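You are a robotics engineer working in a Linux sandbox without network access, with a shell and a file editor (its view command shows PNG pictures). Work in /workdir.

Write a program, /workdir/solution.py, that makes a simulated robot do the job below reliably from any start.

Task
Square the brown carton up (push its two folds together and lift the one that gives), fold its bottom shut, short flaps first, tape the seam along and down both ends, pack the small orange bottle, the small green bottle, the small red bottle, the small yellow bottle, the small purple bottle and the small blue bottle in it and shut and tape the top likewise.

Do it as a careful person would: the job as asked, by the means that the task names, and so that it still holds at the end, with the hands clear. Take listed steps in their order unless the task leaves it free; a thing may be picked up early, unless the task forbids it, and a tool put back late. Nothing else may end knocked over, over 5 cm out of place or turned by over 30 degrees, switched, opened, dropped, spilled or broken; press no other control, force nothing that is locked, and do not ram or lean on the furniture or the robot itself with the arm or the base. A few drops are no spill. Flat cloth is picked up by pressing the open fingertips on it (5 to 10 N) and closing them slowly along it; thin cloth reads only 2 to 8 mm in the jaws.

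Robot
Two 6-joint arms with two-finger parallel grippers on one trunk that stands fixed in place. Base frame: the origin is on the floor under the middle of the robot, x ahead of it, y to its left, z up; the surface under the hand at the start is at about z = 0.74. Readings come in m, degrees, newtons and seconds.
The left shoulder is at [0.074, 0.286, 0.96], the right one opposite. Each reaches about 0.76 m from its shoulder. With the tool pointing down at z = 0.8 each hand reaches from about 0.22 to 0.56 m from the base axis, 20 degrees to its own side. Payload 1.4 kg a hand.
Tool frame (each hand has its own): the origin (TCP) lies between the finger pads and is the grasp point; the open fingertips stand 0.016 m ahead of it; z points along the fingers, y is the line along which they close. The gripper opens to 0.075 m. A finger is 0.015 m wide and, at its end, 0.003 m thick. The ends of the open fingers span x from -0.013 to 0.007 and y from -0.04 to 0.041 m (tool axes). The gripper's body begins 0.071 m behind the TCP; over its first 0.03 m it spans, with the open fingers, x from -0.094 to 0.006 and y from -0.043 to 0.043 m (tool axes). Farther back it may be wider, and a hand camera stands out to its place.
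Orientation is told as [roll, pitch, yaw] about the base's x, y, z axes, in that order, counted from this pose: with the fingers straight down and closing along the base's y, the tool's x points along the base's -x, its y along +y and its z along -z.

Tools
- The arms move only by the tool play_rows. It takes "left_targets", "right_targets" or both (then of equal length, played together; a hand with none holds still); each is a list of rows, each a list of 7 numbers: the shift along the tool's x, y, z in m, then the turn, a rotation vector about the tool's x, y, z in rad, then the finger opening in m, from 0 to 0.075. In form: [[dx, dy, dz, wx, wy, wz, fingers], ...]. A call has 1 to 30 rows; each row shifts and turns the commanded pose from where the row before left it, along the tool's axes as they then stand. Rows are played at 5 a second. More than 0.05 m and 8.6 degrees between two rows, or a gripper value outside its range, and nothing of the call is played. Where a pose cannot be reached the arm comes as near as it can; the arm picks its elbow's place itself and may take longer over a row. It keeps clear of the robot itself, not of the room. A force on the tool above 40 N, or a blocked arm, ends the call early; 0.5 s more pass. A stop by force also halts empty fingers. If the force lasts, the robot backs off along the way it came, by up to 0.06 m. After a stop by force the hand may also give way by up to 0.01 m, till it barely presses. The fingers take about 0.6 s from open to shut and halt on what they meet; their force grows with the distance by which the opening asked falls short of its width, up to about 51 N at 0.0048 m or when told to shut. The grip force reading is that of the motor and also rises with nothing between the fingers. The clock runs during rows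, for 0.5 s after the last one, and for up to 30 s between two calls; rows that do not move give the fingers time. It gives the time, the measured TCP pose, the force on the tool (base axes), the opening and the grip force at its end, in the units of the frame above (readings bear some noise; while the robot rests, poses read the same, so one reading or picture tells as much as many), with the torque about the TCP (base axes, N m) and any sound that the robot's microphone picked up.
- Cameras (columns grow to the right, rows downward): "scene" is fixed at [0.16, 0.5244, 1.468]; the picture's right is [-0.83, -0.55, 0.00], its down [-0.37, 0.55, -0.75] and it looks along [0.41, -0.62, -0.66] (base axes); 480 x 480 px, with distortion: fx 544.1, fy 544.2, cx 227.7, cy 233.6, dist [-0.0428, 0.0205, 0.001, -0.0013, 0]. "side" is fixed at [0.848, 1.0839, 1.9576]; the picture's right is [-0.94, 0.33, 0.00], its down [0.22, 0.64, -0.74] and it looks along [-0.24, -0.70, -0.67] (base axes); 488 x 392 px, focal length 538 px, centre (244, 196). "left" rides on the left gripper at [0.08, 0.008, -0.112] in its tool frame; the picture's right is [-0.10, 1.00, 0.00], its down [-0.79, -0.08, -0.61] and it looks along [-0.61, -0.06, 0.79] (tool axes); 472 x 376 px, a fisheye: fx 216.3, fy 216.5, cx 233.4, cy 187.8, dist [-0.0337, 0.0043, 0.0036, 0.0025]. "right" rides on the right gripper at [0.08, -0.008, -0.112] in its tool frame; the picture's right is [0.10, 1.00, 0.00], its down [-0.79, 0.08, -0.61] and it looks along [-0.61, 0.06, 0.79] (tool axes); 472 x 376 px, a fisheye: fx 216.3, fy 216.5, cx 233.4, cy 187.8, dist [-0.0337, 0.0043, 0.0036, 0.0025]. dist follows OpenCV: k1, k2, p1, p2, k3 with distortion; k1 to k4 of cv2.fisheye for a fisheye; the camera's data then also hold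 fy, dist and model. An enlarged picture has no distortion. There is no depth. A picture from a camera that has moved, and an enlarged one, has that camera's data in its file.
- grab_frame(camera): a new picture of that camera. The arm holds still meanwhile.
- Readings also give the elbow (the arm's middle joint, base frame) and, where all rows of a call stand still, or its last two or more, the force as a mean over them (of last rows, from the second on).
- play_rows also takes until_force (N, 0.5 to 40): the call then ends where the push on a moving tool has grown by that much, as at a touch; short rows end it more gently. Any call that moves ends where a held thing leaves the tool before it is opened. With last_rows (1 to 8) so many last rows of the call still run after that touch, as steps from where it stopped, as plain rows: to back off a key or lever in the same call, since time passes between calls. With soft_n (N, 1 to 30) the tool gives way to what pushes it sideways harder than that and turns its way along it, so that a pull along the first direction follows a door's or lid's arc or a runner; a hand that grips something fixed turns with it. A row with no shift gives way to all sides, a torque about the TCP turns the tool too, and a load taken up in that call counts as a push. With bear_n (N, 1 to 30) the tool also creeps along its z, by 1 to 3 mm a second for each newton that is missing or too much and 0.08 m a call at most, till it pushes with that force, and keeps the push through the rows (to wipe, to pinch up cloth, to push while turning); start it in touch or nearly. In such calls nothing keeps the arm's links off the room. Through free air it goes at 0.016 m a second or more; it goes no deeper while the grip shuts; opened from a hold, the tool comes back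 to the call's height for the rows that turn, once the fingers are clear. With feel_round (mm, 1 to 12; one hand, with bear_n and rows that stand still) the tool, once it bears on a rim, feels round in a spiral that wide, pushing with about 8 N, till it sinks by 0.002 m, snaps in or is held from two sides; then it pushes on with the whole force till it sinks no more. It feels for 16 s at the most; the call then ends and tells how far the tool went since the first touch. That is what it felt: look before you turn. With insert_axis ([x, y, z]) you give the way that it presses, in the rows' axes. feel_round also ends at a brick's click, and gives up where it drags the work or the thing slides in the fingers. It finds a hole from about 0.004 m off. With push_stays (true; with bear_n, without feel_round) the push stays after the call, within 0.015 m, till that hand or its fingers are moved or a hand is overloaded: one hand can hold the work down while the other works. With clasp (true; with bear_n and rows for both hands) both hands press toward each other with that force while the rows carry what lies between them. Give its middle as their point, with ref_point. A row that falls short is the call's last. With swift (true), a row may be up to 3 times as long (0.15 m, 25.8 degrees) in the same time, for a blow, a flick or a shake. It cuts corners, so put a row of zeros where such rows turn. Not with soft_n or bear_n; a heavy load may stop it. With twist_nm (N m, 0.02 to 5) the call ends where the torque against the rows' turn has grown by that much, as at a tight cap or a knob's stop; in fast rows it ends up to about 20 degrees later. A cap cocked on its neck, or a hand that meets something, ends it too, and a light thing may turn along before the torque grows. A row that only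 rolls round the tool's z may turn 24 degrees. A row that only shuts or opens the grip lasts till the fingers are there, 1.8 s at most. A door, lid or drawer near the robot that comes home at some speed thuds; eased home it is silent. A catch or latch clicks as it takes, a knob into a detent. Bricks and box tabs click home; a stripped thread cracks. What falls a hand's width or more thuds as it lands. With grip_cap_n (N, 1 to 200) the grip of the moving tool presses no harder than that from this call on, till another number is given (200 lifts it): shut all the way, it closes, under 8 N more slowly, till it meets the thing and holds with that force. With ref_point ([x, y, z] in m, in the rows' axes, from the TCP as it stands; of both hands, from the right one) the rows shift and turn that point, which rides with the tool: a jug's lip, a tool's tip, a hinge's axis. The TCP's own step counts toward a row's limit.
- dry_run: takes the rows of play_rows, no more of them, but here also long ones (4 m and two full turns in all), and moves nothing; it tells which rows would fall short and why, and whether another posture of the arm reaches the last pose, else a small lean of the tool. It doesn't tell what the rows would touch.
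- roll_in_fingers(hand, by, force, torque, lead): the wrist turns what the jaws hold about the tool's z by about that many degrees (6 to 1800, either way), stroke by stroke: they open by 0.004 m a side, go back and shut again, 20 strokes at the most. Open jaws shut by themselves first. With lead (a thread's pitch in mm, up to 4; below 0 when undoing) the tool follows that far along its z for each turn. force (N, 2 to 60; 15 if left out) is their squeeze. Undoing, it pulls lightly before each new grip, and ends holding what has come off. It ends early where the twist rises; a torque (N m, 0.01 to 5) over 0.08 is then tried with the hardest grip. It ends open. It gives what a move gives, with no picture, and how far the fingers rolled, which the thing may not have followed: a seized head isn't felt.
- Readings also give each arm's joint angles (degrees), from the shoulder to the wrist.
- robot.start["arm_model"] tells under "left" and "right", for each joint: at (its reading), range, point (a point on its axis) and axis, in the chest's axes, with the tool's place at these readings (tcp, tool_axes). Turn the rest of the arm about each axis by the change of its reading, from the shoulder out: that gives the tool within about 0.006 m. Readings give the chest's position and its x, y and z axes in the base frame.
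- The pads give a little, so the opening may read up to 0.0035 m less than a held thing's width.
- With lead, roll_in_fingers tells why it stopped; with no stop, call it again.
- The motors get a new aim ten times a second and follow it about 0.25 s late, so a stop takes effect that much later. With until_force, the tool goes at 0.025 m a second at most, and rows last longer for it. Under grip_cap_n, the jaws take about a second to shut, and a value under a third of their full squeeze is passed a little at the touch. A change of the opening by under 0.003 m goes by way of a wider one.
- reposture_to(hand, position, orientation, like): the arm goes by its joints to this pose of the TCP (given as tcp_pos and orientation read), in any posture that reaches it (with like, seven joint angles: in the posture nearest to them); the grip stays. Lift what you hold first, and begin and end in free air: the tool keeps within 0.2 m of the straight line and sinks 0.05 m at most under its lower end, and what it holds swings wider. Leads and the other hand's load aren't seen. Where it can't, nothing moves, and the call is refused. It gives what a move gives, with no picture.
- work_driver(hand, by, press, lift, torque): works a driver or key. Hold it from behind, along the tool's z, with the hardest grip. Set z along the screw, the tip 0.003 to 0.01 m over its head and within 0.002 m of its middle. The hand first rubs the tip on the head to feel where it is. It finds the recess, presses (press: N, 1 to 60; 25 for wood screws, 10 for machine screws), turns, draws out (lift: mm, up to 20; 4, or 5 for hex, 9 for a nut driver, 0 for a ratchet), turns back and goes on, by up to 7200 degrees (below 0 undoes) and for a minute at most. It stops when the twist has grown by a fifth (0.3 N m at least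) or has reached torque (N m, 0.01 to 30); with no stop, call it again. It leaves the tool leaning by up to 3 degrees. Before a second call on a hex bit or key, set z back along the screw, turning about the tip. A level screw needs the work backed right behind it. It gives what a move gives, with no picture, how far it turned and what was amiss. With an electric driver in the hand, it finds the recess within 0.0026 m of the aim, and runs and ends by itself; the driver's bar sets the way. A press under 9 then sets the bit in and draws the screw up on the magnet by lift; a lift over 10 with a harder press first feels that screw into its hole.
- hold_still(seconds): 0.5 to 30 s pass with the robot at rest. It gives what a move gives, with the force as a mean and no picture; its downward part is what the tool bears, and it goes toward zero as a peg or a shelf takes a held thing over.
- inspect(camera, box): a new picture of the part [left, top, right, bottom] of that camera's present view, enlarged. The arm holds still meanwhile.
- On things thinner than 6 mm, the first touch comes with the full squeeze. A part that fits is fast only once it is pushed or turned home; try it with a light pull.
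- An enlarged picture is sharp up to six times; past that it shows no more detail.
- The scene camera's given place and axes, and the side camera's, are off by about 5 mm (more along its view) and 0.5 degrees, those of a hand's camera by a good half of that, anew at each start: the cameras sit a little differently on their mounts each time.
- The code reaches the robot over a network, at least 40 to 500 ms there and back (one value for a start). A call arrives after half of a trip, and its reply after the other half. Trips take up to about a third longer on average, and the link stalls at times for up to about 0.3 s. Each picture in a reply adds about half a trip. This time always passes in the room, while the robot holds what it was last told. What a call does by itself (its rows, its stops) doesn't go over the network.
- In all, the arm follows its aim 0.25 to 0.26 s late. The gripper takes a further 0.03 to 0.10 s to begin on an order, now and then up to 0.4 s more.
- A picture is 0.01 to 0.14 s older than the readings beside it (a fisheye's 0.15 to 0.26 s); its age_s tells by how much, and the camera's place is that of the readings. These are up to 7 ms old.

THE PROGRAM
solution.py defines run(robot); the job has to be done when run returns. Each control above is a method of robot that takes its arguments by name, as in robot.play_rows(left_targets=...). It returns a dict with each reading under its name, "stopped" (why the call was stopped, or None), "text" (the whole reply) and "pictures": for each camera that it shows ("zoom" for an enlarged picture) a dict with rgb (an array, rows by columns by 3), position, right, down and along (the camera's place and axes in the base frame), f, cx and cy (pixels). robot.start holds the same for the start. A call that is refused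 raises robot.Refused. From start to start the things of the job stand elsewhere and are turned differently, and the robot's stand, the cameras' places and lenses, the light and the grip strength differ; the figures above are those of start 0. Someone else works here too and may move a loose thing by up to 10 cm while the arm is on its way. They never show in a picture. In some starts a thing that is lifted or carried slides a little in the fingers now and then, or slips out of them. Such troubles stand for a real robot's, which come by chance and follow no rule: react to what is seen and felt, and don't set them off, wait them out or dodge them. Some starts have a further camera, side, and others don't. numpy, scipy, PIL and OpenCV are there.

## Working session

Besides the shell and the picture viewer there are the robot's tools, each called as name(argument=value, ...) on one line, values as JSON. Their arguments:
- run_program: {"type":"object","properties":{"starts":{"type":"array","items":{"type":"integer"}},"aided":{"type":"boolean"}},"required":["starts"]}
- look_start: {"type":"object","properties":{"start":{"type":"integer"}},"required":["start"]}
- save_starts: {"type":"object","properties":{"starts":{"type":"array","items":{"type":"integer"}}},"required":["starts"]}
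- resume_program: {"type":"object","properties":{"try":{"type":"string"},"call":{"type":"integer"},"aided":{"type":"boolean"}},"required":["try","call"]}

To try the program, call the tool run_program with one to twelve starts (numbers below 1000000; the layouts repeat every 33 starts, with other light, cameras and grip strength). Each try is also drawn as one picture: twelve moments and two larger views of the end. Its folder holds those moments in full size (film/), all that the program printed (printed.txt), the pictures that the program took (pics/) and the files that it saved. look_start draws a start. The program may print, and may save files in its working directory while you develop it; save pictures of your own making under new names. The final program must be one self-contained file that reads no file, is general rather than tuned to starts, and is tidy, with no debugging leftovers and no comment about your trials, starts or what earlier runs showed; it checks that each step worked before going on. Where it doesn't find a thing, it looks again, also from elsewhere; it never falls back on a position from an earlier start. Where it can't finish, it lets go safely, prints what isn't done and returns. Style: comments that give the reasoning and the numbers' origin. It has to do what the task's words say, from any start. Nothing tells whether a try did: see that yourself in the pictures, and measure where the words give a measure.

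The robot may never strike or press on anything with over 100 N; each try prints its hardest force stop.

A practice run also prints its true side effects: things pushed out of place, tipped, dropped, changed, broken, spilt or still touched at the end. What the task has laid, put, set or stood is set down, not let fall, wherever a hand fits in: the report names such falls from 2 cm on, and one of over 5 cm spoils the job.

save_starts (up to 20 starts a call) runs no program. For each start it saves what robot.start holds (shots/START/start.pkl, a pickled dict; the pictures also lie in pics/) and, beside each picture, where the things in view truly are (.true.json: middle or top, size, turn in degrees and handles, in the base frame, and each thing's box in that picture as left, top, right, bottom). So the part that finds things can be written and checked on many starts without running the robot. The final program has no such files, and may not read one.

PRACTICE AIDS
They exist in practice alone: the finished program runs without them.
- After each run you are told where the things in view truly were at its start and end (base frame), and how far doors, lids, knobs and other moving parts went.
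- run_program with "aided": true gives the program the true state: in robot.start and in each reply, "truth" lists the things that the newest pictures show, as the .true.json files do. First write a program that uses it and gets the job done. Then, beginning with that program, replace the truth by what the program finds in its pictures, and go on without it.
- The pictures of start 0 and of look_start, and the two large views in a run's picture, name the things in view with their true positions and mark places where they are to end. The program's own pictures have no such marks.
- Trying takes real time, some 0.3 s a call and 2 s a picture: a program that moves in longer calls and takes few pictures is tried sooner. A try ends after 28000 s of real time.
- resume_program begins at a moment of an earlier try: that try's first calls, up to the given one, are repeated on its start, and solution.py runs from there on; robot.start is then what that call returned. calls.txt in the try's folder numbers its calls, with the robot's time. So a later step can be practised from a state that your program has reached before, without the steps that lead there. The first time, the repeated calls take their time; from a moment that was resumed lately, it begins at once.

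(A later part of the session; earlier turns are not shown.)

```bash
cd /workdir; grep -n "^def \|^class " src_067/job1.py | tail -20; awk '/^def flap_grip/,0' src_067/job1.py
```

```text
246:def grip_bottle(A, S, colour, foot, T):
267:def take_bottle(A, S, colour, leans):
291:def set_bottle(A, T, opening, slack=1.0):
301:def stand_bottle(A, S, colour, foot, T):
314:def busy(S):
327:def spare(swept, p):
332:def free_spot(A, S, holds, turns, wide, for_good=False):
349:def make_room(A, S):
366:def body_grip(lean, flip, aside=0):
371:def raise_bottle(A, S, colour, least):
408:def sweep_flap(A, S):
464:def raise_flap(A, S):
473:def flap_grip(angle):
478:def crease(square, side):
483:def pinch(A, S, hand, grip, opening, **doubt):
502:def pinch_raised(A, S):
506:def pinch_other(A, S):
512:def stand_up(A, S):
540:def open_walls(A, S):
570:def square_up(A, S):
def flap_grip(angle):
    """The right hand's grip on the raised flap of the flat carton, seen from the middle of that flap's crease."""
    return pose(0.047 * X, rot(X, angle)) @ at(vec(0, CARD / 2, 0.028), rot(Y, 38) @ axes(-Z, x=X))


def crease(square, side):
    """The middle of a long flap's crease, seen from the rim."""
    return pose(side * WIDE * vec(cosd(square), sind(square), 0))


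def pinch(A, S, hand, grip, opening, **doubt):
    """Goes along the fingers to a flap and grips it. grip() gives the tool's pose from what is known of the carton."""
    for _ in range(4):
        guess = grip()
        A.travel(hand, backed(guess, 0.02 + opening), opening)
        S.look("scene", hand, **doubt)
        if gap(grip(), guess)[0] < 0.03:
            A.move(hand, backed(grip(), 0.04), speed=0.08)
            A.settle(hand, 0.003)
            A.move(hand, grip(), speed=0.06)
            A.settle(hand, 0.003)
            if 0.001 < A.fingers(hand, 0) < 0.005 or MOCK:
                state(A, "pinched", [hand])  # DBG
                return
            A.fingers(hand, opening)
            A.move(hand, backed(grip(), 0.05), speed=0.08)
    raise Trouble("the %s hand has missed the flap" % hand)


def pinch_raised(A, S):
    pinch(A, S, "right", lambda: S.rim @ crease(S.angles[0], 1) @ flap_grip(S.angles[RIGHT]), 0.04, angles=(S.angles[0] / 15, 0, 0, 8, 0))


def pinch_other(A, S):
    """Between the short flaps a strip of the other long flap, 0.05 m wide, stands free even while the carton is flat."""
    grip = at(vec(0.047, -CARD / 2, 0.033), rot(Y, 36) @ axes(-Z, x=X))
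    pinch(A, S, "left", lambda: S.rim @ crease(S.angles[0], -1) @ grip, 0.04, shift=0.9, turn=4, angles=(1, 0, 0, 5, 0), lift=0.8, held=True)


def stand_up(A, S):
    """Stands the flat carton up by its raised flap, bottom end up, and takes the opposite flap with the left hand."""
    rest(A, "left")
    pinch_raised(A, S)
    start, lying, W, poses = flat(S) @ pose(WIDE * X), (S.rim, S.angles), work_place(S), [A.goal["right"]]
    for s in np.linspace(0, 1, 12):
        middle = start[:3, 3] + s * (W[:3, 3] + vec(0.025, 0.045, 0) - start[:3, 3])
        middle[2] = TABLE + 0.015 + (HIGH / 2 + FLAP) * sind(90 * s)
        S.rim = pose(middle, rot(Z, yaw_of(start) + s * wrap(-160 - yaw_of(start))) @ rot(X, 90 - 90 * s)) @ pose(HIGH / 2 * Z)
        poses.append(S.rim @ inv(lying[0]) @ poses[0])
    S.rim = shifted(S.rim, -0.01 * Z)
    try:
        A.move("right", poses, speed=0.1, spin=25)
        A.move("right", shifted(poses[-1], -0.01 * Z), speed=0.04)
        A.settle("right")
        state(A, "stood", ["right"])  # DBG
        pinch_other(A, S)
        check(A.width("right") > 0.001, "the flap has slipped from the right hand")
    except Trouble:
        # A flat carton does not stand by itself, so it is laid down again.
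        A.fingers("left", 0.04)
        rest(A, "left")
        if A.width("right") > 0.001:
            A.move("right", poses[np.argmin([gap(T, A.goal["right"])[1] for T in poses])::-1], speed=0.08, spin=25)
        S.rim, S.angles = lying
        raise


def open_walls(A, S):
    """Draws the long walls apart by the gripped flaps. Held 45 degrees past square for 20 s, the folds spring back to square."""
    rim, end, (first, raised) = S.rim, shifted(work_place(S), (TABLE + HIGH + FLAP + 0.005) * Z), S.angles[[0, RIGHT]]
    grips = {hand: inv(rim @ crease(first, -SIDE[hand])) @ A.goal[hand] for hand in HANDS}

    def draw(squares, rims, force):
        S.rim, S.angles[0] = end, min(0.7 * squares.max(), 90)
        A.play({hand: [(K @ crease(a, -SIDE[hand]) @ grips[hand], 0, -SIDE[hand] * force * min(1, a / 15) * K[:3, :3] @ vec(-sind(a), cosd(a), 0))
                       for a, K in zip(squares, rims)] for hand in HANDS})
        state(A, "drawn")  # DBG

    for shares in np.linspace(0.015, 1, 36).reshape(3, -1):
        draw(np.interp(shares, (0, 1), (first, 135)), [blend(rim, end, min(1.5 * s, 1)) for s in shares], 5)
    A.robot.hold_still(seconds=20)
    draw(np.linspace(130, 90, 10), [end] * 10, 0)
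    A.both(*(shifted(A.goal[hand], -0.005 * Z) for hand in HANDS), (-Z, -Z), speed=0.03)
    A.fingers("left", 0.04)
    A.move("left", backed(A.goal["left"], 0.06))
    S.look("scene", "left", held=True)
    A.travel("left", shifted(A.goal["left"], 0.15 * Y))
    # The raised flap is bent back 15 degrees past straight.
    hinge, T = S.rim @ crease(S.angles[0], 1), A.goal["right"]
    A.move("right", [turned(T, hinge[:3, 3], hinge[:3, 0], a) for a in np.linspace(0, 15 - raised, 10)], push=-3 * Z)
    state(A, "straight", ["right"])  # DBG
    S.angles[RIGHT] = -5
    A.move("right", turned(T, hinge[:3, 3], hinge[:3, 0], -raised))
    A.fingers("right", 0.05)
    A.move("right", backed(A.goal["right"], 0.06))


def square_up(A, S):
    """Opens the flat carton into a square tube that stands bottom end up."""
    if lies_flat(S):
        make_room(A, S)
        lay_ready(A, S)
        raise_flap(A, S)
        mark(A, "1raised")  # DBG
        stand_up(A, S)
    elif abs(S.angles[0] - 90) < 7 and S.angles[RIGHT] > -20:
        return
    else:
        pinch_raised(A, S)
        stood, S.rim = S.rim, shifted(work_place(S), S.rim[2, 3] * Z)
        A.move("right", S.rim @ inv(stood) @ A.goal["right"], speed=0.05, spin=20)
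        pinch_other(A, S)
    open_walls(A, S)
    S.look("scene", "right")
    state(A, "square", [])  # DBG
    check(abs(S.angles[0] - 90) < 10, "the carton has not stayed square")
```

```bash
cd /workdir; grep -n "^def \|^class " src/job2.py; awk '/^def clasp/,/^def pack/' src/job2.py | head -170
```

```text
12:def gun_balls(grip):
16:def gun_stand(S):
22:def take_gun(A, S, grip):
49:def put_gun(A, S, G, grip):
65:def ready_gun(A, S):
71:def return_gun(A, S):
78:def facing(flap, angle):
82:def flap_point(flap, angle, along, depth, off):
88:class Fold:
169:def from_left(lean):
174:def pinch(A, S, hand, grip, opening):
193:def spread(A, S, hand, flap):
209:def fold_short(A, S):
234:def right_fold(S):
242:def cover(A, S, right):
259:def straddle(S):
266:def fold_long(A, S, right):
289:def roll_tape(A, S, seat, offset):
394:def taped(S, cam, xs, zs):
401:def seam_taped(S, *cams):
405:def tape(A, S):
421:def is_taped(A, S):
435:def clasp(A, S, depth, roll=0.0, squeeze=4.5):
485:def astray(S):
490:def arrange(A, S):
503:def shut(A, S):
529:def turn_over(A, S):
540:def next_slot(S):
549:def standing(S, hold, foot, tilt, yaw):
555:def roomiest(S, hold, foot, yaws=(0, 20, -20, 45, 70, 90)):
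573:def stow(A, S, colour):
617:def pack(A, S):
624:def worked(step, A, *more):
635:def withdraw(A, hand):
641:def let_go(A, S):
656:def take_stock(A, S):
679:def achieved(step, A, S):
def clasp(A, S, depth, roll=0.0, squeeze=4.5):
    """Takes the carton between the hands at depth under its rim, rolls it about that line, and brings it to the work place.

    The two fingertips of the open left hand turn it; the shut right hand is the bearing on the other side.
    """
    def middle():
        return pose(apply(S.rim, -depth * Z), axes(Z, y=-S.rim[:3, 1]))

    def hands(M, s, off=0.0):
        wall, lean = (WIDE + CARD + off) * Y, roll * (s - 0.5) / 5 - 24 - back * (1 - s)
        return (M @ at(wall + off * Z + rot(Y, roll * s) @ aside, rot(Y, roll * (s - 0.5)) @ rot(X, -54) @ axes(-Z, x=Y), TIP - 0.005 * X),
                M @ at(off * Z - wall, rot(Z, swing * (1 - s)) @ rot(Y, lean) @ rot(X, 48) @ axes(-Z, x=Y), TIP + 0.005 * X))

    # Without tape the carton folds up again under a squeeze, unless that pushes its two folds together. So the left hand is nearer its fold.
    loose = S.angles[1:].max() < 70
    aside = -0.026 * loose * S.rim[:3, 0] @ middle()[:3, :3]
    for _ in range(3):
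        guess = middle()
        # Where the carton stands far off or askew, the right wrist has to lean back and swing round.
        for back, swing, _ in sorted(grid((0, 15, 30), range(-36, 37, 12), 0), key=np.linalg.norm):
            leeway = min(margin(hand, T) for off in (0, 0.03) for hand, T in zip(HANDS, hands(guess, 0, off)))
            if leeway > 8:
                break
        check(leeway > 0, "the carton stands out of reach")
        for hand, T, opening in zip(HANDS, hands(guess, 0, 0.03), (OPEN, 0)):
            A.travel(hand, T, opening)
        S.look(*CAMERAS, angles=(1, 2, 2, 2, 2))
        if gap(middle(), guess)[0] < 0.025:
            break
    start, end = middle(), work_place(S) @ pose(NONE, rot(Z, 180))
    A.both(*(shifted(T, -0.01 * Z) for T in hands(start, 0, 0.01)), speed=0.06)
    for hand in HANDS:
        A.settle(hand, 0.003)
    A.both(*hands(start, 0), np.outer((-1, 1), squeeze * start[:3, 1]), speed=0.02)
    state(A, "clasped")  # DBG
    grip, paths, S.maybe = inv(start) @ S.rim, {hand: [] for hand in HANDS}, [(S.rim, S.angles)]
    for s, lift in [(0, 0.004), (0, 0.008)] + [(s, 0.012) for s in np.linspace(0, 1, 21)] + [(1, 0.006), (1, 0), (1, -0.004)]:
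        M = blend(start, shifted(end, start[2, 3] * Z), s)
        S.rim = M @ pose(NONE, rot(Y, roll * s)) @ grip
        S.seat()
        for hand, T in zip(HANDS, hands(shifted(middle(), lift * bool(roll) * Z), s)):
            paths[hand].append((T, A.grip[hand], -SIDE[hand] * squeeze * M[:3, 1]))
    for part in (slice(0, 9), slice(9, 16), slice(16, 23), slice(23, None)):
        A.follow({hand: path[part] for hand, path in paths.items()}, *HANDS, normal=end[:3, 1])
    state(A, "rolled")  # DBG
    A.ease_off(*HANDS)
    A.both(*hands(middle(), 1, 0.03), speed=0.05)
    S.look(*CAMERAS, angles=(1 + 5 * loose, 2, 2, 2, 2))


def astray(S):
    """The stroke with the tape gun leaves the arms only 0.02 m and 6 degrees of latitude."""
    return S.rim[2, 2] > 0.5 and (gap(S.rim, shifted(work_place(S), S.rim[2, 3] * Z)) > vec(0.022, 6)).any()


def arrange(A, S):
    """Before each stage: the bottles have to be out of the way, and the carton where both hands reach round it."""
    rest(A, *HANDS)
    S.look("scene", "right", angles=(1, 3, 3, 3, 3))
    for name in ("scene", "right") if S.bottles else ():
        spot_bottles(S, S.view(name))
    make_room(A, S)
    for _ in range(2):
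        if astray(S):
            # Till its bottom is taped, the carton folds up again under more than 4 N.
            clasp(A, S, 0.05, squeeze=4.5 if S.angles[5] > 45 else 2.5)


def shut(A, S):
    """Folds the upper end shut, short flaps first, and tapes it."""
    ready_gun(A, S)
    arrange(A, S)
    right = right_fold(S)
    if S.angles[RIGHT] > 35 and seam_taped(S, S.view("scene")).mean() > 0.4:
        if is_taped(A, S):
            return
        # A strip that has come out too short holds the flaps down for the next one.
        rest(A, *HANDS)
        S.angles[1:5] = 90
        straddle(S).land(0, 0)
        A.move("right", push=-13 * Z)
    else:
        # Without tape no long flap stays below 55 degrees.
        S.angles[[RIGHT, LEFT]] = S.angles[[RIGHT, LEFT]].clip(max=55)
        if S.angles[RIGHT] < 35:
            fold_short(A, S)
            cover(A, S, right)
        else:
            right.come()
        fold_long(A, S, right)
    tape(A, S)
    check(is_taped(A, S), "the strip of tape is broken or too short")


def turn_over(A, S):
    """Stands the carton on its taped end, by two quarter turns: that is as far as the left wrist rolls."""
    if S.angles[5] < 45:
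        S.rim, S.angles = S.rim @ pose(-HIGH * Z, rot(Y, 180)), np.r_[180 - S.angles[0], np.zeros(4), np.full(4, 90)]
    arrange(A, S)
    for _ in range(4):
        if S.rim[2, 2] < 0.5:
            clasp(A, S, 0.056 if S.rim[2, 2] < -0.5 else 0.045, -90)
    check(S.rim[2, 2] > 0.5, "the carton does not turn over")


def next_slot(S):
    """Where the next bottle's foot goes, seen from the rim: first the corners, 6 mm from the walls, then the gaps between them."""
    if len(S.packed) < 4:
        return grid((-0.053, 0.053), (-0.028, 0.028), 0)[len(S.packed)]
    spots = grid(np.arange(-0.02, 0.021, 0.002), -0.028 if len(S.packed) == 4 else np.arange(0.018, 0.032, 0.002), 0)
    gaps = np.c_[np.linalg.norm(spots[:, None] - list(S.packed.values()), axis=2) - ROUND, WIDE - spots[:, 1]]
    return spots[np.exp(-gaps / 0.002).sum(1).argmin()]


def standing(S, hold, foot, tilt, yaw):
    """The tool's pose that has the held bottle over a point of the carton's floor, tilted about the rim's x and y."""
    R = rot(X, tilt[0]) @ rot(Y, tilt[1]) @ rot(Z, yaw - yaw_of(hold))
    return S.rim @ pose(foot + (CARD - HIGH + ROUND * sind(np.hypot(*tilt))) * Z, R) @ hold


def roomiest(S, hold, foot, yaws=(0, 20, -20, 45, 70, 90)):
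    """The room that the hand has at best with the bottle on foot, and the tilt and yaw that give it. A bottle topples from 25 degrees on."""
    balls, walls = np.array(gripper("right", 0.04)), S.solids()
    # A flap's edge does not get in between the hand's parts, so the gaps between the balls are filled.
    filled = np.unique((balls[:-3, None] + balls[:-3]).reshape(-1, 4) / 2, axis=0)
    balls = np.vstack([filled, balls[-3:], (*apply(inv(hold), 0.07 * Z), 0.013)])
    others = [(S.rim @ pose(p + (CARD - HIGH + TALL / 2) * Z), vec(0.015, 0.015, TALL / 2)) for p in S.packed.values()]

    def merit(tilt, yaw):
        T = shifted(standing(S, hold, foot, tilt, yaw), 0.004 * Z)
        hull = apply(T, balls[:, :3]), balls[:, 3]
        least = min(room(hull, walls[::3] + walls[1::3]), room(hull, others) + 0.004, margin("right", shifted(T, 0.06 * Z)) / 1000, 0.014)
        return least - 0.0003 * np.hypot(*tilt)

    tilts = [t for t in grid(np.arange(-10, 11, 2.5), np.arange(-10, 11, 2.5), 0)[:, :2] if np.hypot(*t) < 11.3]
    return max(((merit(tilt, yaw), tilt, yaw) for tilt in tilts for yaw in yaws), key=lambda c: c[0])


def stow(A, S, colour):
    """Stands a bottle in the carton. The hand only fits near the middle, so the bottle leans that way till it is let go."""
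    foot = next_slot(S)
    entry = foot * vec(0.3, 0.75 if len(S.packed) < 5 else 1, 0)
    holds = {lean: at((TALL - CAP_TALL / 2) * Z, tool(lean, 0, 0), CAP_GRIP) for lean in (12, 20, 28, 36)}
    hold = take_bottle(A, S, colour, {lean: roomiest(S, H, foot)[0] + 0.004 for lean, H in holds.items()})
    _, tilt, yaw = roomiest(S, hold, foot)
    first = roomiest(S, hold, entry, [yaw])[1]
    print("   stow", foot, round(atan2d(np.hypot(*hold[:2, 2]), -hold[2, 2])), tilt, yaw, first, round(_ * 1000))  # DBG

    def over(height):
        # High over the flaps the arm reaches only with the bottle leaning toward it.
        ways = [standing(S, hold, entry + height * Z, first * (height < 0.1) + lean * vec(-0.5, 0.87), yaw) for lean in range(0, 28, 3)]
        return max(ways, key=lambda T: min(margin("right", T), 8))

    A.travel("right", over(0.2))
    S.look("scene", "right", shift=1, turn=4, angles=(1, 2, 2, 2, 2))
    A.move("right", [over(0.2), over(0.16), over(0.125)], speed=0.08)
    try:
        S.look("right", shift=0.5, turn=2, angles=(0, 1, 1, 1, 1))
        A.move("right", over(0.12), speed=0.05)
        A.settle("right")
        for height in (0.07, 0.014):
            A.follow({"right": A.path("right", over(height), speed=0.05)}, "right")
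            state(A, "in", ["right"])  # DBG
            check(A.miss("right")[2] > -0.014, "the bottle does not go in")
        S.look("right", shift=0.4, turn=2, angles=(0, 1, 1, 1, 1))
        for height in (0.009, 0.006):
            A.follow({"right": A.path("right", standing(S, hold, foot + height * Z, tilt, yaw), speed=0.04)}, "right")
            state(A, "in", ["right"])  # DBG
        set_bottle(A, standing(S, hold, foot, tilt, yaw), 2 * ROUND + 0.005, 0.014)
    except Trouble:
```

```bash
cd /workdir; sed -n 590,690p src/job2.py; cat src/main.py src/devrun.py src/head.py
```

```text
    A.move("right", [over(0.2), over(0.16), over(0.125)], speed=0.08)
    try:
        S.look("right", shift=0.5, turn=2, angles=(0, 1, 1, 1, 1))
        A.move("right", over(0.12), speed=0.05)
        A.settle("right")
        for height in (0.07, 0.014):
            A.follow({"right": A.path("right", over(height), speed=0.05)}, "right")
            state(A, "in", ["right"])  # DBG
            check(A.miss("right")[2] > -0.014, "the bottle does not go in")
        S.look("right", shift=0.4, turn=2, angles=(0, 1, 1, 1, 1))
        for height in (0.009, 0.006):
            A.follow({"right": A.path("right", standing(S, hold, foot + height * Z, tilt, yaw), speed=0.04)}, "right")
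            state(A, "in", ["right"])  # DBG
        set_bottle(A, standing(S, hold, foot, tilt, yaw), 2 * ROUND + 0.005, 0.014)
    except Trouble:
        # A bottle that leaves the fingers between the walls is in the carton all the same.
        if 0.024 < A.width("right") < 0.04:
            A.trim["right"] = NONE
            A.move("right", [over(height) for height in (0.07, 0.12, 0.16, 0.2)], speed=0.06)
            raise
        A.carry("right")
    S.packed[colour] = level(apply(inv(S.rim) @ A.read("right") @ inv(hold), NONE))
    A.move("right", [shifted(A.goal["right"], 0.025 * Z), over(0.11)], speed=0.06)
    S.look("scene", "right", shift=1, turn=4, angles=(1, 2, 2, 2, 2))
    stowed(S); print("   noted", (S.packed[colour] * 1000).round())  # DBG


def pack(A, S):
    arrange(A, S)
    for colour in HUES:
        if colour not in S.packed:
            stow(A, S, colour)


def worked(step, A, *more):
    try:
        step(A, *more)
    except Exception as trouble:
        if not isinstance(trouble, (Trouble, A.robot.Refused)): import traceback; print("CRASH", traceback.format_exc())  # DBG
        print("Trouble: %s." % trouble)
        troubled(A)  # DBG
        return False
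    return True


def withdraw(A, hand):
    if A.grip[hand] == 0 and A.width(hand) > 0.001:
        A.fingers(hand, 0.045)
    A.move(hand, shifted(backed(A.goal[hand], 0.03), 0.01 * Z), speed=0.06)


def let_go(A, S):
    """Frees the hands after a failed step. What they still carry goes back to where it was taken from."""
    worked(Arms.ease_off, A, *HANDS)
    empty = [hand for hand in HANDS if not len(A.held[hand]) or A.width(hand) < 0.015]
    for hand in empty:
        A.carry(hand)
        worked(withdraw, A, hand)
    for hand, put in zip(HANDS, (put_gun, stand_bottle)):
        if hand not in empty:
            worked(put, A, S, *S.taken[hand])
    for hand in HANDS:
        if not len(A.held[hand]):
            worked(rest, A, hand)


def take_stock(A, S):
    """Looks how things stand after a failed step."""
    check(not any(len(A.held[hand]) for hand in HANDS), "a hand is not free")
    if not S.bottles and not S.packed:
        return
    # Let go, a folded flap springs back by nearly half, unless tape or a long flap keeps it down.
    held = S.angles
    sprung = np.r_[held[0], np.where(held[1:5] > 16, 0.62 * held[1:5] - 8, held[1:5]), held[5:]]
    guesses = [np.where(np.isin(np.arange(9), kept), held, sprung) for kept in ((), (NEAR, FAR), (NEAR, FAR, RIGHT), (NEAR, FAR, RIGHT, LEFT))]
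    S.angles, S.maybe = guesses[int(held[RIGHT] > 55)], S.maybe + [(S.rim, angles) for angles in np.unique(guesses, axis=0)]
    doubt = (5, 0, 0, 0, 0) if lies_open(S) else np.r_[8, 6 + sprung[1:5].clip(0, 40) / 4]
    worked(lambda A: S.look("scene", shift=3, turn=12, angles=doubt), A)
    for hand in HANDS:
        overlook(A, S, hand, 0.2 * SIDE[hand])
    S.look(*CAMERAS, shift=2, turn=8, angles=doubt)
    find_gun(A, S)
    find_bottles(A, S)


STEPS = [("find the things", survey), ("square the carton up", square_up), ("shut and tape the bottom", shut), ("turn the carton over", turn_over),
         ("pack the bottles", pack), ("shut and tape the top", shut), ("put the tape gun back", return_gun)]


def achieved(step, A, S):
    for S.failures in range(7):
        if S.failures >= TRIES: return False  # DBG
        if (not S.failures or worked(take_stock, A, S)) and worked(step, A, S):
            return True
        let_go(A, S)
    return False


def run(robot):
    A = Arms(robot)
    S = Sight(A)
    steps = list(STEPS)
    while steps and achieved(steps[0][1], A, S):
        del steps[0]
    # The tape gun goes back to its place even if the carton is not finished.
    if len(steps) > 1 and (S.gun_home is None or worked(find_gun, A, S) and worked(return_gun, A, S)):
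        del steps[-1]
    if steps:
        let_go(A, S)
    print("Not done: %s." % "; ".join(name for name, _ in steps) if steps else "Done: the carton is packed, shut and taped.")


def run(robot):
    robot, A, S, first = begin(robot)
    names = ['%d%s' % (i, s.__name__) for i, (_, s) in enumerate(STEPS)]
    try:
        for name, (_, step) in list(zip(names, STEPS))[int(''.join(c for c in first if c.isdigit())) if first else 0:STOP]:
            mark(A, name)
            if not achieved(step, A, S): print('GAVE UP'); return
            if 990 <= STARTNO < 1980: return topple(A, S)
            if 3000 <= STARTNO < 3100 and step in (square_up, pack):
                if not worked(upset, A, S): let_go(A, S); take_stock(A, S)
        mark(A, '%dnext' % min(STOP, len(STEPS)))
    except Exception as t:
        import traceback; print('CRASH', traceback.format_exc()); troubled(A)
def upset(A, S):
    if not S.packed:
        pinch_raised(A, S); T = A.goal['right']; U = shifted(turned(T, S.rim[:3, 3], Z, 25 * (-1) ** STARTNO), vec(-0.01, 0.03, 0)); A.move('right', U, speed=0.05); S.rim = U @ inv(T) @ S.rim
        let_go(A, S); take_stock(A, S); S.angles[0] = 82; print('UPSET'); square_up(A, S)
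    arrange(A, S)
    for hand, flap in zip(HANDS, (LEFT, RIGHT)): spread(A, S, hand, flap)
def topple(A, S):
    """Practice for raise_bottle: lets bottles go, tilted, a little above the table."""
    r = np.random.default_rng(STARTNO)
    for colour in sorted(HUES, key=lambda c: reach('right', S.bottles[c]))[1:4]:
        mark(A, '0topple'); take_bottle(A, S, colour, dict.fromkeys((40,), 0.02)); free = A.freedom('right', 0.04); T = shifted(A.goal['right'], 0.04 * Z); T0 = T
        T = max((pose(vec(.06 + .59 * cosd(b), -.3 + .59 * sind(b), T[2, 3]), rot(Z, b - bearing('right', T[:3, 3])) @ T[:3, :3]) for b in range(-8, 35, 3)), key=lambda T: min(free(T)[:3])); A.travel('right', T)
        U = max((turned(T, T[:3, 3], rot(Z, bearing('right', T[:3, 3]) + r.uniform(-30, 30) + 180 * r.integers(2)) @ X, 40) for _ in range(5)), key=lambda U: min(free(U).min(), 0.015))
        A.move('right', [T, U]); A.fingers('right', 0.06); A.carry('right'); A.robot.hold_still(seconds=2); rest(A, 'right')
        if not achieved(find_bottles, A, S): print('GAVE UP'); return
TRIES = 2
STOP = 2
"""Squares a flat carton up, shuts and tapes its bottom, packs six bottles in it, and shuts and tapes its top.

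The arms are soft and their readings are some millimetres off. So the program presses by commanding a pose beyond the touch, by as
much as the joints' stiffness asks for, and before each touch it fits a model of the carton, and the arm's own error, to new pictures.
Each step ends with a check. After a failed one the hands let go, the program looks how things stand, and goes on from there.

Lengths are in metres, angles in degrees and forces in newtons. Poses are 4 x 4 matrices in the base frame unless told otherwise.
The sizes of the carton, the bottles, the tape gun and the fingers are measured from pictures.
"""
```

```bash
cd /workdir; grep -h "th=\|Trouble\|GAVE\|CRASH\|^!!\|clasped\|rolled" runs/073_start4042/out.txt | cut -c1-260; cat tools/sq; tools/sq 072
```

```text
down th=2.0 #110 | l e(-1 0 -1; -0 -0 0) F(-0.1 0.1 3.7) w2.1 | r e(-6 -2 -3; -0 1 0) F(-0.4 -2.4 7.2) w6.7 | C [0.385, 0.037, 0.742] y-78 t0 W2
slid th=2.0 span 277 #111 | l e(-4 11 -1; 2 1 -0) F(-2.2 7.1 3.1) w1.5 | r e(-6 -2 -3; -0 1 0) F(0.1 -1.9 8.3) w6.1 | C [0.387, 0.028, 0.742] y-78 t0 W2
leant th=2.0 span 278 #112 | l e(1 2 -0; 1 0 0) F(0.3 3.4 3.0) w2.1 | r e(-6 -1 -3; -0 1 0) F(-0.4 -1.3 8.6) w6.7 | C [0.387, 0.029, 0.742] y-78 t0 W2
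a0 th=2.0 span 271 #113 | l e(3 -2 1; -0 -1 -0) F(-2.1 9.8 -0.2) w1.1 | r e(-7 1 -2; 0 1 0) F(1.3 -12.9 10.1) w6.1 | C [0.387, 0.028, 0.742] y-78 t0 W2
a12 th=3.0 span 269 #114 | l e(4 -1 -3; 1 -1 -0) F(-1.8 14.8 0.2) w0.8 | r e(-8 2 -2; 0 1 0) F(2.5 -14.8 11.6) w5.1 | C [0.389, 0.027, 0.761] y-79 t7 W3
a22 th=22.6 span 263 #115 | l e(-4 -3 0; 1 0 -1) F(-3.4 21.6 6.5) w0.8 | r e(-8 3 -3; 1 1 0) F(4.4 -19.9 11.9) w4.7 | C [0.385, 0.022, 0.771] y-77 t21 W23
a32 th=62.4 span 237 #116 | l e(8 -49 53; -12 -7 -8) F(-1.7 6.2 6.1) w2.3 | r e(-9 4 -2; 1 1 0) F(3.7 -19.9 16.2) w6.3 | C [0.392, -0.008, 0.812] y-77 t60 W62
a52 th=66.5 span 236 #117 | l e(2 -22 18; -5 -1 -3) F(-3.1 6.9 7.1) w2.1 | r e(-7 1 -2; 1 1 0) F(1.6 -9.2 9.6) w6.3 | C [0.393, -0.012, 0.814] y-78 t64 W66
a82 th=92.9 span 203 #118 | l e(-1 -13 4; -3 1 -1) F(-2.0 2.3 10.0) w2.3 | r e(-6 -0 -3; 0 1 0) F(0.4 -4.1 9.6) w6.1 | C [0.401, -0.046, 0.823] y-78 t89 W93
a106 th=112.4 span 314 #122 | l e(-1 -10 -1; -2 1 -1) F(-1.6 0.9 4.7) w2.3 | r e(-3 4 -2; 1 0 0) F(0.2 -0.1 0.5) w74.9 | C [0.408, -0.077, 0.818] y102 t112 W112
a135 th=135.0 span 282 #123 | l e(1 -6 6; -2 1 -1) F(-1.8 1.5 4.7) w2.3 | r e(-3 4 -2; 1 1 0) F(1.3 0.7 -0.6) w74.9 | C [0.415, -0.11, 0.807] y102 t142 W135
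back th=100.1 #125 | l e(6 -0 -2; 0 0 -0) F(0.9 -2.0 -0.6) w2.1 | r e(-5 3 -3; 1 1 0) F(0.0 -0.3 -0.3) w74.9 | C [0.409, -0.03, 0.823] y91 t100 W100
rest th=92.0 #130 | C [0.409, -0.018, 0.824] y91 t92 W92
clasped #138 | l e(-1 -2 2; -0 0 -1) F(-1.4 5.5 2.8) w74.9 | r e(3 -2 0; -0 -0 -0) F(0.9 -5.6 -1.0) w0.0 | C [0.411, -0.02, 0.824] y93 t92 W92
rolled #142 | l e(-7 -1 11; -2 3 -0) F(-5.3 8.3 4.5) w75.0 | r e(7 1 21; 6 -2 -1) F(2.8 -7.3 7.8) w0.0 | C [0.409, 0.075, 0.878] y-145 t80 W74
square th=75.8 #147 | C [0.376, 0.052, 0.821] y-77 t76 W76
Trouble: the carton does not stand square.
down th=77.7 #173 | l e(-1 -2 3; -1 0 -0) F(-0.3 1.2 7.3) w0.0 | r e(-5 -4 -3; -1 1 -0) F(-0.2 -1.0 7.5) w5.1 | C [0.377, 0.05, 0.821] y-77 t78 W78
a82 th=98.3 span 189 #174 | l e(2 -18 1; -3 -0 -1) F(-1.4 0.9 7.3) w0.0 | r e(-7 -2 -3; -1 1 -0) F(0.3 -4.0 9.7) w5.1 | C [0.383, 0.022, 0.823] y103 t98 W98
a106 th=118.2 span 360 #178 | l e(-1 -5 -10; -1 1 -0) F(0.2 0.4 4.0) w0.0 | r e(-4 1 2; 0 1 0) F(2.0 0.4 0.3) w74.5 | C [0.389, -0.004, 0.815] y103 t118 W118
a135 th=135.0 span 321 #179 | l e(-2 -1 -3; -0 1 -0) F(0.0 0.1 3.9) w0.0 | r e(-4 1 2; 0 1 0) F(1.2 0.1 0.0) w74.5 | C [0.397, -0.038, 0.813] y103 t149 W135
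back th=92.0 #181 | l e(4 -1 -3; 0 0 -0) F(1.5 -1.3 0.4) w0.0 | r e(-5 0 1; 0 1 -0) F(-0.1 0.6 -0.2) w74.5 | C [0.379, 0.046, 0.824] y103 t92 W92
rest th=91.9 #186 | C [0.379, 0.046, 0.824] y103 t92 W92
clasped #198 | l e(-1 -2 1; -0 -0 -0) F(-3.7 6.2 1.7) w74.7 | r e(4 -2 2; 0 -1 -0) F(3.3 -5.2 -0.6) w0.0 | C [0.38, 0.044, 0.823] y106 t93 W94
rolled #202 | l e(3 -5 0; -1 -2 -1) F(-1.0 1.5 1.8) w74.9 | r e(-1 2 0; -0 -0 1) F(0.6 -1.4 0.9) w0.0 | C [0.433, 0.075, 0.88] y130 t95 W65
square th=76.8 #207 | C [0.423, 0.065, 0.821] y-66 t77 W77
Trouble: the carton does not stand square.
GAVE UP
#!/usr/bin/env python3
"""sq RUN [starts]: one line for each attempt at squaring"""
import sys,re,glob
for f in sorted(glob.glob('/workdir/runs/%s_start*/out.txt'%sys.argv[1])):
    n=re.search(r'start(\d+)',f).group(1)
    if sys.argv[2:] and n not in sys.argv[2:]: continue
    print('\n--',n,end='')
    for l in open(f):
        m=re.match(r'(\w+) th=([\d.]+)(?: span (\d+))? #(\d+)',l)
        if m:
            e=re.findall(r'e\(([-\d ]+);',l); w=re.findall(r' w([\d.]+)',l); t=re.search(r' t(\d+)',l[6:]); F=re.findall(r'F\(([-\d. ]+)\)',l)
            if m[1]=='down': print('\n #%s dn L(%s) R(%s)w%s'%(m[4],*e,w[1]),end='')
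            elif m[1] in('slid','leant','a0','a12','a22','a32'): print(' |%s %.0f s%s t%s w%s'%(m[1][:3],float(m[2]),m[3],t[1],w[1]),end='')
            elif m[1] not in ('a106','back'): print(' |%s %.0f'%(m[1],float(m[2])),end='')
        elif l.startswith(('Trouble','GAVE','CRASH')): print(' ['+' '.join(l.split()[2:7] or l.split())+']',end='')
        elif l.startswith('VAR'): print('\n'+l.strip(),end='')
print()

-- 4026
 #106 dn L(-4 0 -1) R(-6 -4 -2)w9.7 |touch 2 |a12 2 s271 t6 w8.3 |a28 2 |a52 2 |a0 2 s270 t2 w10.1 [carton's folds have not given.]
 #137 dn L(-3 0 -2) R(-7 -4 -2)w12.2 |touch 2 |a12 2 s274 t5 w10.4 |a28 2 |a52 2 |a0 2 s253 t1 w12.2 [carton's folds have not given.]
 #186 dn L(-3 1 -2) R(-6 -5 -4)w7.6 |touch 2 |a12 2 s270 t6 w6.1 |a28 25 |a52 58 |a82 88 |a135 135 |rest 92 |square 80
-- 4033
 #130 dn L(-1 2 -1) R(-4 -4 -3)w9.7 |touch 2 |a12 2 s264 t5 w8.2 |a28 2 |a52 2 |a0 2 s272 t0 w9.3 [carton's folds have not given.]
 #171 dn L(-2 0 -1) R(-5 -4 -4)w11.0 |touch 2 |a12 2 s270 t4 w9.7 |a28 2 |a52 2 |a0 2 s277 t1 w11.0 [carton's folds have not given.]
 #214 dn L(-3 -1 -2) R(-3 -5 -5)w6.7 |touch 2 |a12 2 s268 t5 w4.9 |a28 17 |a52 59 |a82 89 |a135 135 |rest 92 |square 73
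-- 4035
 #112 dn L(-7 4 -2) R(-3 -4 -1)w9.7 |touch 2 |a12 2 s199 t0 w10.0 [left fingertip has slipped off] [force on the tool passed]
 #166 dn L(-7 3 -2) R(-5 -3 -2)w11.7 |touch 2 |a12 2 s256 t7 w12.5 [force on the tool passed]
 #217 dn L(-2 2 -2) R(-4 -5 -4)w7.8 |touch 2 |a12 2 s198 t0 w8.0 [left fingertip has slipped off] [force on the tool passed]
 #269 dn L(-2 2 -2) R(-5 -4 -2)w9.8 |touch 2 |a12 2 s197 t0 w10.0 [left fingertip has slipped off]
 #316 dn L(-3 2 -2) R(-3 -4 -2)w11.8 |touch 2 |a12 2 s197 t0 w12.0 [left fingertip has slipped off] [force on the tool passed]
 #368 dn L(-3 2 -2) R(-6 -3 -4)w7.8 |touch 2 |a12 2 s197 t0 w8.0 [left fingertip has slipped off]
 #417 dn L(-4 3 -2) R(-5 -3 -2)w9.7 |touch 2 |a12 2 s198 t0 w10.0 [left fingertip has slipped off] [force on the tool passed] [GAVE UP]
-- 4038
 #115 dn L(-3 1 -0) R(-3 -5 -2)w9.7 |touch 2 [force on the tool passed]
 #146 dn L(-4 1 -1) R(-3 -5 -2)w12.4 |touch 2 [force on the tool passed]
 #196 dn L(-3 2 -1) R(-3 -5 -4)w7.8 |touch 2 |a12 2 s212 t0 w8.2 [left fingertip has slipped off]
 #225 dn L(-4 1 -1) R(-5 -5 -4)w9.5 |touch 2 |a12 2 s271 t6 w7.8 |a28 2 |a52 2 |a0 2 s275 t0 w9.0 [carton's folds have not given.]
 #256 dn L(-5 2 -2) R(-6 -5 -3)w11.5 |touch 2 [force on the tool passed]
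 #307 dn L(-9 1 -1) R(-3 -5 -4)w7.8 |touch 2 |a12 2 s267 t6 w6.3 |a28 26 |a52 56 |a82 88 |a135 135 |rest 92 |square 92
-- 4042
 #95 dn L(-5 3 -1) R(-5 -4 -1)w9.7 |touch 2 |a12 2 s269 t6 w8.4 |a28 2 |a52 2 |a0 2 s270 t2 w10.1 [carton's folds have not given.]
 #145 dn L(-4 3 -1) R(-4 -3 -2)w11.8 |touch 2 |a12 2 s202 t0 w12.0 [left fingertip has slipped off]
 #173 dn L(-4 2 -1) R(-5 -4 -4)w7.2 |touch 2 |a12 2 s269 t7 w5.7 |a28 2 |a52 2 |a0 2 s274 t1 w6.8 [carton's folds have not given.]
 #224 dn L(-5 2 -2) R(-3 -3 -3)w9.9 |touch 2 |a12 2 s198 t0 w10.1 [left fingertip has slipped off] [force on the tool passed]
 #276 dn L(-2 3 -2) R(-3 -2 -3)w11.8 |touch 2 |a12 2 s199 t0 w12.0 [left fingertip has slipped off]
 #323 dn L(-4 4 -2) R(-3 -3 -5)w7.8 |touch 2 |a12 2 s200 t0 w8.0 [left fingertip has slipped off]
 #370 dn L(-5 3 -2) R(-4 -4 -4)w9.9 |touch 2 |a12 2 s203 t0 w10.1 [left fingertip has slipped off] [GAVE UP]
-- 4051
 #73 dn L(-4 1 -3) R(-4 -3 -2)w8.7 |touch 2 |a12 2 s269 t5 w7.2 |a28 20 |a52 58 |a82 89 |a135 135 |rest 92 |square 87
```

```bash
cd /workdir; awk '/^class Arms/,0' src/base.py
```

```text
class Arms:
    """Moves the soft arms. goal is where a hand is meant to be, cmd what the robot has been told, and off the error of the joints' readings."""

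    def __init__(self, robot):
        self.robot = robot
        self.last = robot.start if "left_tcp_pos" in robot.start else robot.hold_still(seconds=0.5)
        self.cmd, self.goal, self.push, self.lead, self.trim = {}, {}, {}, {}, {}
        self.grip = {h: OPEN if self.width(h) > 0.07 else 0.0 for h in HANDS}
        self.things, self.heard, self.stale, self.rests = list, "", set(), {}
        self.sag = {h: np.zeros(6) for h in HANDS}
        self.off = {h: np.zeros(6) for h in HANDS}
        self.load = {h: (0.0, NONE) for h in HANDS}
        self.point = {h: TIP for h in HANDS}
        self.held = {h: np.zeros((0, 4)) for h in HANDS}
        self.rebase(*HANDS)

    def rebase(self, *hands):
        for h in hands:
            self.cmd[h], self.goal[h] = self.reading(h), self.read(h)
            self.push[h], self.trim[h], self.lead[h] = NONE, NONE, np.zeros(6)
        self.stale.update(hands)

    def anchor(self, hand):
        """Rows are steps from the commanded pose, which is not told, and which a stop changes. This sets it to where the hand is."""
        self.stale.discard(hand)
        here, (position, orientation, joints) = self.reading(hand), (self.last[hand + k] for k in ("_tcp_pos", "_orientation", "_joint angles"))
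        with contextlib.suppress(self.robot.Refused):
            self.last, self.cmd[hand] = self.robot.reposture_to(hand=hand, position=position, orientation=orientation, like=joints), here
            print("   anchored", hand, self.robot.n, np.round(gap(here, self.reading(hand)), 3), self.last["stopped"])  # DBG

    def reading(self, hand):
        return pose(self.last[hand + "_tcp_pos"], Rotation.from_euler("xyz", self.last[hand + "_orientation"], degrees=True).as_matrix() @ DOWN)

    def read(self, hand):
        return fk(hand, ik(hand, self.reading(hand)) + self.off[hand])

    def correct(self, hand, off):
        """Takes a new estimate of how far the joints truly are from their readings; the arm stays where it is."""
        self.goal[hand] = fk(hand, ik(hand, self.goal[hand]) + off - self.off[hand])
        self.off[hand] = off

    def tip(self, hand):
        return apply(self.read(hand), self.point[hand])

    def miss(self, hand):
        return apply(self.goal[hand], self.point[hand]) - self.tip(hand)

    def width(self, hand):
        return self.last[hand + "_grip_width"]

    def force(self, hand):
        return np.array(self.last.get(hand + "_mean force", self.last[hand + "_ft_force"]))

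    def command(self, hand, T, push, most=17.0):
        """The pose to command so that the hand gets to T and pushes there, in spite of sag, friction and its load."""
        q = ik(hand, T)
        step = q - ik(hand, self.goal[hand])
        if np.abs(step).max() > 1e-6:
            self.lead[hand] = np.clip(step / 0.2 * CREEP, -LAG, LAG)
        self.goal[hand], self.push[hand] = T, push
        weight, middle = self.load[hand]
        torque = jacobian(hand, q, self.point[hand]).T @ push + jacobian(hand, q, middle)[2] * weight
        aim, ahead = ik(hand, shifted(T, self.trim[hand])) - self.off[hand], self.lead[hand] + self.sag[hand] + np.degrees(torque / STIFF)
        # A tool that stays 20 degrees behind its command is taken for blocked.
        twist = gap(fk(hand, aim), fk(hand, aim + ahead))[1]
        self.twist = max(getattr(self, "twist", 0), twist)  # DBG
        return fk(hand, np.clip(aim + ahead * most / max(twist, most), *LIMITS.T))

    def parted(self, aims, least):
        """The aims, moved till they have the least gaps to the other arm and to the robot's body, and the gaps that they have."""
        for _ in range(4):
            balls = {h: body(h, aims.get(h, self.cmd[h]), self.grip[h]) for h in HANDS}
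            gaps, moves = np.ones(2), {h: NONE for h in aims}
            for h in aims:
                P, radii = balls[h]
                stand = np.vstack([P.clip(T[:3, 3] - half, T[:3, 3] + half) for T, half in FIXED[1:3]]), 0.0
                for k, (Q, others) in enumerate((balls[HANDS[h == "left"]], stand)):
                    d = np.linalg.norm(P[:, None] - Q, axis=2) - radii[:, None] - others
                    i, j = np.unravel_index(d.argmin(), d.shape)
                    gaps[k] = min(gaps[k], d[i, j])
                    moves[h] = moves[h] + unit(P[i] - Q[j] + 1e-6) * max(least[k] - d[i, j], 0) / (1 if k else len(aims))
            if (gaps > least - 0.001).all():
                break
            self.parting = np.maximum(getattr(self, "parting", 0), least - gaps)  # DBG
            aims = {h: shifted(T, moves[h]) for h, T in aims.items()}
        return aims, gaps

    def rows(self, steps, least):
        """The rows for as many steps as fit into one call, the commands at their end, the step of each row, and the least gaps."""
        rows, cmd, owners, nearest = {h + "_targets": [] for h in steps[0][0]}, dict(self.cmd), [], 1.0
        for i, (aims, openings) in enumerate(steps):
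            aims, gaps = self.parted(aims, least)
            parts = 1 + int(max((gap(cmd[h], aims[h]) / vec(0.049, 8.5)).max() for h in aims))
            if parts + len(owners) > 30:
                break
            owners, nearest = owners + [i] * parts, np.minimum(nearest, gaps)
            for h in aims:
                for T in [blend(cmd[h], aims[h], (k + 1) / parts) for k in range(parts)]:
                    D, cmd[h] = inv(cmd[h]) @ T, T
                    rows[h + "_targets"].append([float(a) for a in (*D[:3, 3], *rotvec(D[:3, :3]), openings[h])])
        return rows, cmd, owners, nearest

    def eased(self, hand, path):
        """Draws a long last row out, so that the arm does not swing past its end and stick there."""
        before, (T, opening, push) = path[-2][0] if len(path) > 1 else self.goal[hand], path[-1]
        step = np.abs(ik(hand, T) - ik(hand, before)).max()
        shares = (0.5, 0.78, 0.92, 1) if step > 2.5 else (0.55, 0.85, 1) if step > 0.8 else (1,)
        return path[:-1] + [(blend(before, T, s), opening, push) for s in shares]

    def play(self, paths, twist=17.0):
        """paths: {hand: [(pose, opening, push), ...]}, one entry a row."""
        paths, steps, done, least = {h: self.eased(h, p) for h, p in paths.items()}, [], 0, vec(-0.008, 0.002)
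        for h, p in paths.items():  # DBG
            T = min((r[0] for r in p), key=lambda T: margin(h, T))  # DBG
            if margin(h, T) < -1: print("   limit", h, ik(h, T).round())  # DBG
        for i in range(max(map(len, paths.values()))):
            row = {h: path[min(i, len(path) - 1)] for h, path in paths.items()}
            self.grip.update({h: opening for h, (_, opening, _) in row.items()})
            steps.append(({h: self.command(h, T, push, twist) for h, (T, _, push) in row.items()}, dict(self.grip)))
        if self.twist > 17: print('   twist', self.robot.n + 1, round(self.twist)); self.twist = 0  # DBG
        while done < len(steps):
            rows, cmd, owners, nearest = self.rows(steps[done:], least)
            # The robot keeps the commanded poses clear of itself, though a hand that presses never gets to its own.
            answer = self.robot.dry_run(**rows)["text"] if nearest.min() < 0.05 else ""
            met = np.array(["other arm" in answer, "robot's body" in answer]) & (least < 0.05)
            if met.any():
                least = np.where(met, np.maximum(least, nearest) + 0.006, least)
                continue
            if np.any(getattr(self, 'parting', 0)): print('   parted', self.robot.n + 1, np.round(self.parting * 1000), np.round(least * 1000)); self.parting = 0  # DBG
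            self.last, self.cmd = self.robot.play_rows(**rows), cmd
            self.heard += "".join(re.findall(r"\brip\b|\bsnap\b", " ".join(re.findall("heard.*", self.last["text"]))))
            stop = self.last["stopped"]
            if stop or "out of reach" in self.last["text"]: print("!!", self.robot.n, (stop or "")[:120], [l[:6] + l[50:] for l in self.last["text"].split("\n") if "reach" in l], nearest)  # DBG
            if stop or "out of reach" in self.last["text"]:
                self.stale.update(HANDS)
            if stop:
                # A stop takes the push off both hands. One that presses may be taken for blocked, and then goes on more gently.
                row = re.search(r"row (\d+).*blocked", stop)
                if row and twist > 13 and any(self.push[h].any() for h in paths):
                    self.cmd, done = {h: self.reading(h) for h in HANDS}, done + owners[int(row.group(1)) - 1]
                    later = {h: paths.get(h, [])[done:] or [(self.goal[h], self.grip[h], self.push[h])] for h in HANDS}
                    return self.play({h: [(*p[0][:2], s * p[0][2]) for s in (0.4, 0.7)] + p for h, p in later.items()}, twist - 2)
                self.rebase(*HANDS)
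                raise Trouble(stop.split("): ")[-1].split(";")[0])
            if any(float(m) > 0.015 or float(deg) > 8 for m, deg in re.findall(r"short by ([\d.]+) m and ([\d.]+)", self.last["text"])):
                pushes = dict(self.push)
                self.rebase(*paths)
                self.cmd.update({h: self.command(h, self.goal[h], pushes[h]) for h in paths})
                raise Trouble("a pose was out of reach")
            done += owners[-1] + 1

    def path(self, hand, goals=None, grip=None, push=NONE, speed=0.15, spin=40.0):
        """Rows of 0.2 s on straight lines through the goals, over which the hand's push changes to push."""
        T, poses, F = self.goal[hand], [], pose(self.point[hand])
        for G in [T] if goals is None else [goals] if isinstance(goals, np.ndarray) else goals:
            d, a = gap(T, G)
            n = 1 + int(max(d / (0.2 * speed), a / (0.2 * spin), 0 if poses else np.linalg.norm(push - self.push[hand]) / 3))
            poses += [blend(T @ F, G @ F, (i + 1) / n) @ inv(F) for i in range(n)]
            T = G
        pushes = np.linspace(self.push[hand], push, len(poses) + 1)[1:]
        return [(T, self.grip[hand] if grip is None else grip, f) for T, f in zip(poses, pushes)]

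    def freedom(self, hand, opening):
        """A function that tells how far a pose is from the things, from the other arm and from the joints' limits."""
        other = HANDS[hand == "left"]
        # A hand that presses is commanded well beyond its true place, and the robot guards the commanded place too.
        arm = [np.concatenate(both) for both in zip(*(body(other, T[other], self.grip[other], self.held[other]) for T in (self.goal, self.cmd)))]
        things = self.things()

        def free(T):
            balls = body(hand, T, opening, self.held[hand])
            return vec(room(balls, things), room(balls, FIXED), apart(balls, arm) - 0.01, margin(hand, T) / 250)

        return free

    def travel(self, hand, G, grip=None):
        """Goes to G through free air, by a short detour that keeps clear of the things and the other arm."""
        if hand in self.stale:
            self.anchor(hand)
        S, self.trim[hand] = self.goal[hand], NONE
        self.grip[hand] = min(self.grip[hand], OPEN if grip is None else grip)
        free = self.freedom(hand, self.grip[hand])
        ends, chance = [(T, free(T) - 0.003) for T in (S, G)], np.random.default_rng(0)
        first, last = ik(hand, S), ik(hand, G)

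        def way(via):
            stops = [first, *via, last]
            return [q for a, b in zip(stops, stops[1:]) for q in strides(a, b)] or [last]

        def lack(q):
            # Close to the two ends no more room is asked for than they have themselves.
            T = fk(hand, q)
            return (np.min([f + 0.25 * gap(T, E)[0] for E, f in ends], axis=0).clip(max=0.025) - free(T)).max()

        def cost(via, bound):
            length, worst = np.linalg.norm(np.diff([first, *via, last], axis=0) / STRIDE, axis=1).sum(), 0.0
            for q in sorted(way(via), key=lambda q: chance.random()):
                worst = max(worst, lack(q))
                if length + 5000 * worst > bound:
                    break
            return length + 5000 * worst, worst, via

        def exits(T):
            ways = [ik(hand, shifted(T, d)) for d in (NONE, -0.06 * T[:3, 2], 0.06 * Z, 0.13 * Z, 0.1 * Z - 0.06 * T[:3, 2])]
            return [(q, q - vec(outward, 0, 0, 0, 0, 0)) for outward in (0, 25, 50) for q in ways]

        best = (1e9,)
        for via in [p + q[::-1] for p in exits(S) for q in exits(G)]:
            best = min(best, cost(np.array(via), best[0]), key=lambda c: c[0])
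        for n in range(600):
            if best[1] < n * 1e-5:
                break
            via = best[2] + chance.normal(size=6) * STRIDE * chance.choice((0.5, 1.5, 4)) * chance.choice(2, (4, 1))
            best = min(best, cost(via, best[0]), key=lambda c: c[0])
        via = best[1] > 0.008 and threaded(first, last, lack, min(best[1] - 0.002, 0.018)) or best[2]
        if best[1] > 0.004: print("   tight travel", hand, round(best[1] * 1000), round(max(map(lack, way(via))) * 1000), len(way(via)), [(f * 1000).round() for _, f in ends])  # DBG
        rows = [(fk(hand, q), self.grip[hand], NONE) for q in way(via)]
        self.play({hand: rows if grip is None else self.eased(hand, rows) + [(G, grip, NONE)]})
        self.learn(hand)

    def move(self, hand, goals=None, **how):
        return self.play({hand: self.path(hand, goals, **how)})

    def both(self, left, right, pushes=(NONE, NONE), grips=(None, None), **how):
        return self.play({h: self.path(h, G, g, f, **how) for h, G, g, f in zip(HANDS, (left, right), grips, pushes)})

    def follow(self, paths, *steered, normal=NONE):
        """Plays the paths, then adds to the steered hands' aim what they have stayed short of it, except along normal."""
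        self.play(paths)
        for h in steered:
            trim = self.trim[h] + 0.7 * self.miss(h)
            self.trim[h] = np.clip(trim - (trim @ normal) * normal, -0.025, 0.025)

    def fingers(self, hand, opening):
        self.play({hand: [(self.goal[hand], opening, self.push[hand])]})
        return self.width(hand)

    def ease_off(self, *hands):
        """Takes the push off where the hand is: a fingertip that is lifted while it still sticks drags the carton along."""
        for h in hands:
            self.goal[h], self.trim[h] = shifted(self.goal[h], -self.miss(h)), NONE
        self.play({h: self.path(h) for h in hands})

    def carry(self, hand, balls=np.zeros((0, 4)), point=TIP, weight=0.0, middle=NONE):
        """Notes what the hand holds (nothing, if nothing is given), in the tool's axes."""
        self.held[hand], self.point[hand], self.load[hand] = balls, point, (weight, middle)

    def behind(self, hand):
        return ik(hand, self.goal[hand]) - ik(hand, self.read(hand))

    def learn(self, hand):
        """After a move through free air: what the joints have stayed off their goal is their sag in this posture."""
        # Sag and friction leave 2 degrees. Twice that means that the robot has cut a row short, as it does near its limits.
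        if np.abs(self.behind(hand)).max() > 4:
            self.anchor(hand)
            self.fingers(hand, self.grip[hand])
        self.sag[hand] = np.clip(self.sag[hand] + 0.7 * self.behind(hand), -3, 3)

    def settle(self, hand, within=0.002):
        """Brings a free hand onto its goal, by leading each joint with nearly the lag that its friction causes."""
        for slack in (1, 1, 1, 2, 2):
            self.learn(hand)
            if np.linalg.norm(self.miss(hand)) < slack * within:
                return
            e = self.behind(hand)
            self.lead[hand] = np.where(np.abs(e) > 0.15 * vec(1, 1, 1, 2, 2, 4), 0.85 * np.sign(e) * LAG, 0.5 * self.lead[hand])
            self.fingers(hand, self.grip[hand])
```

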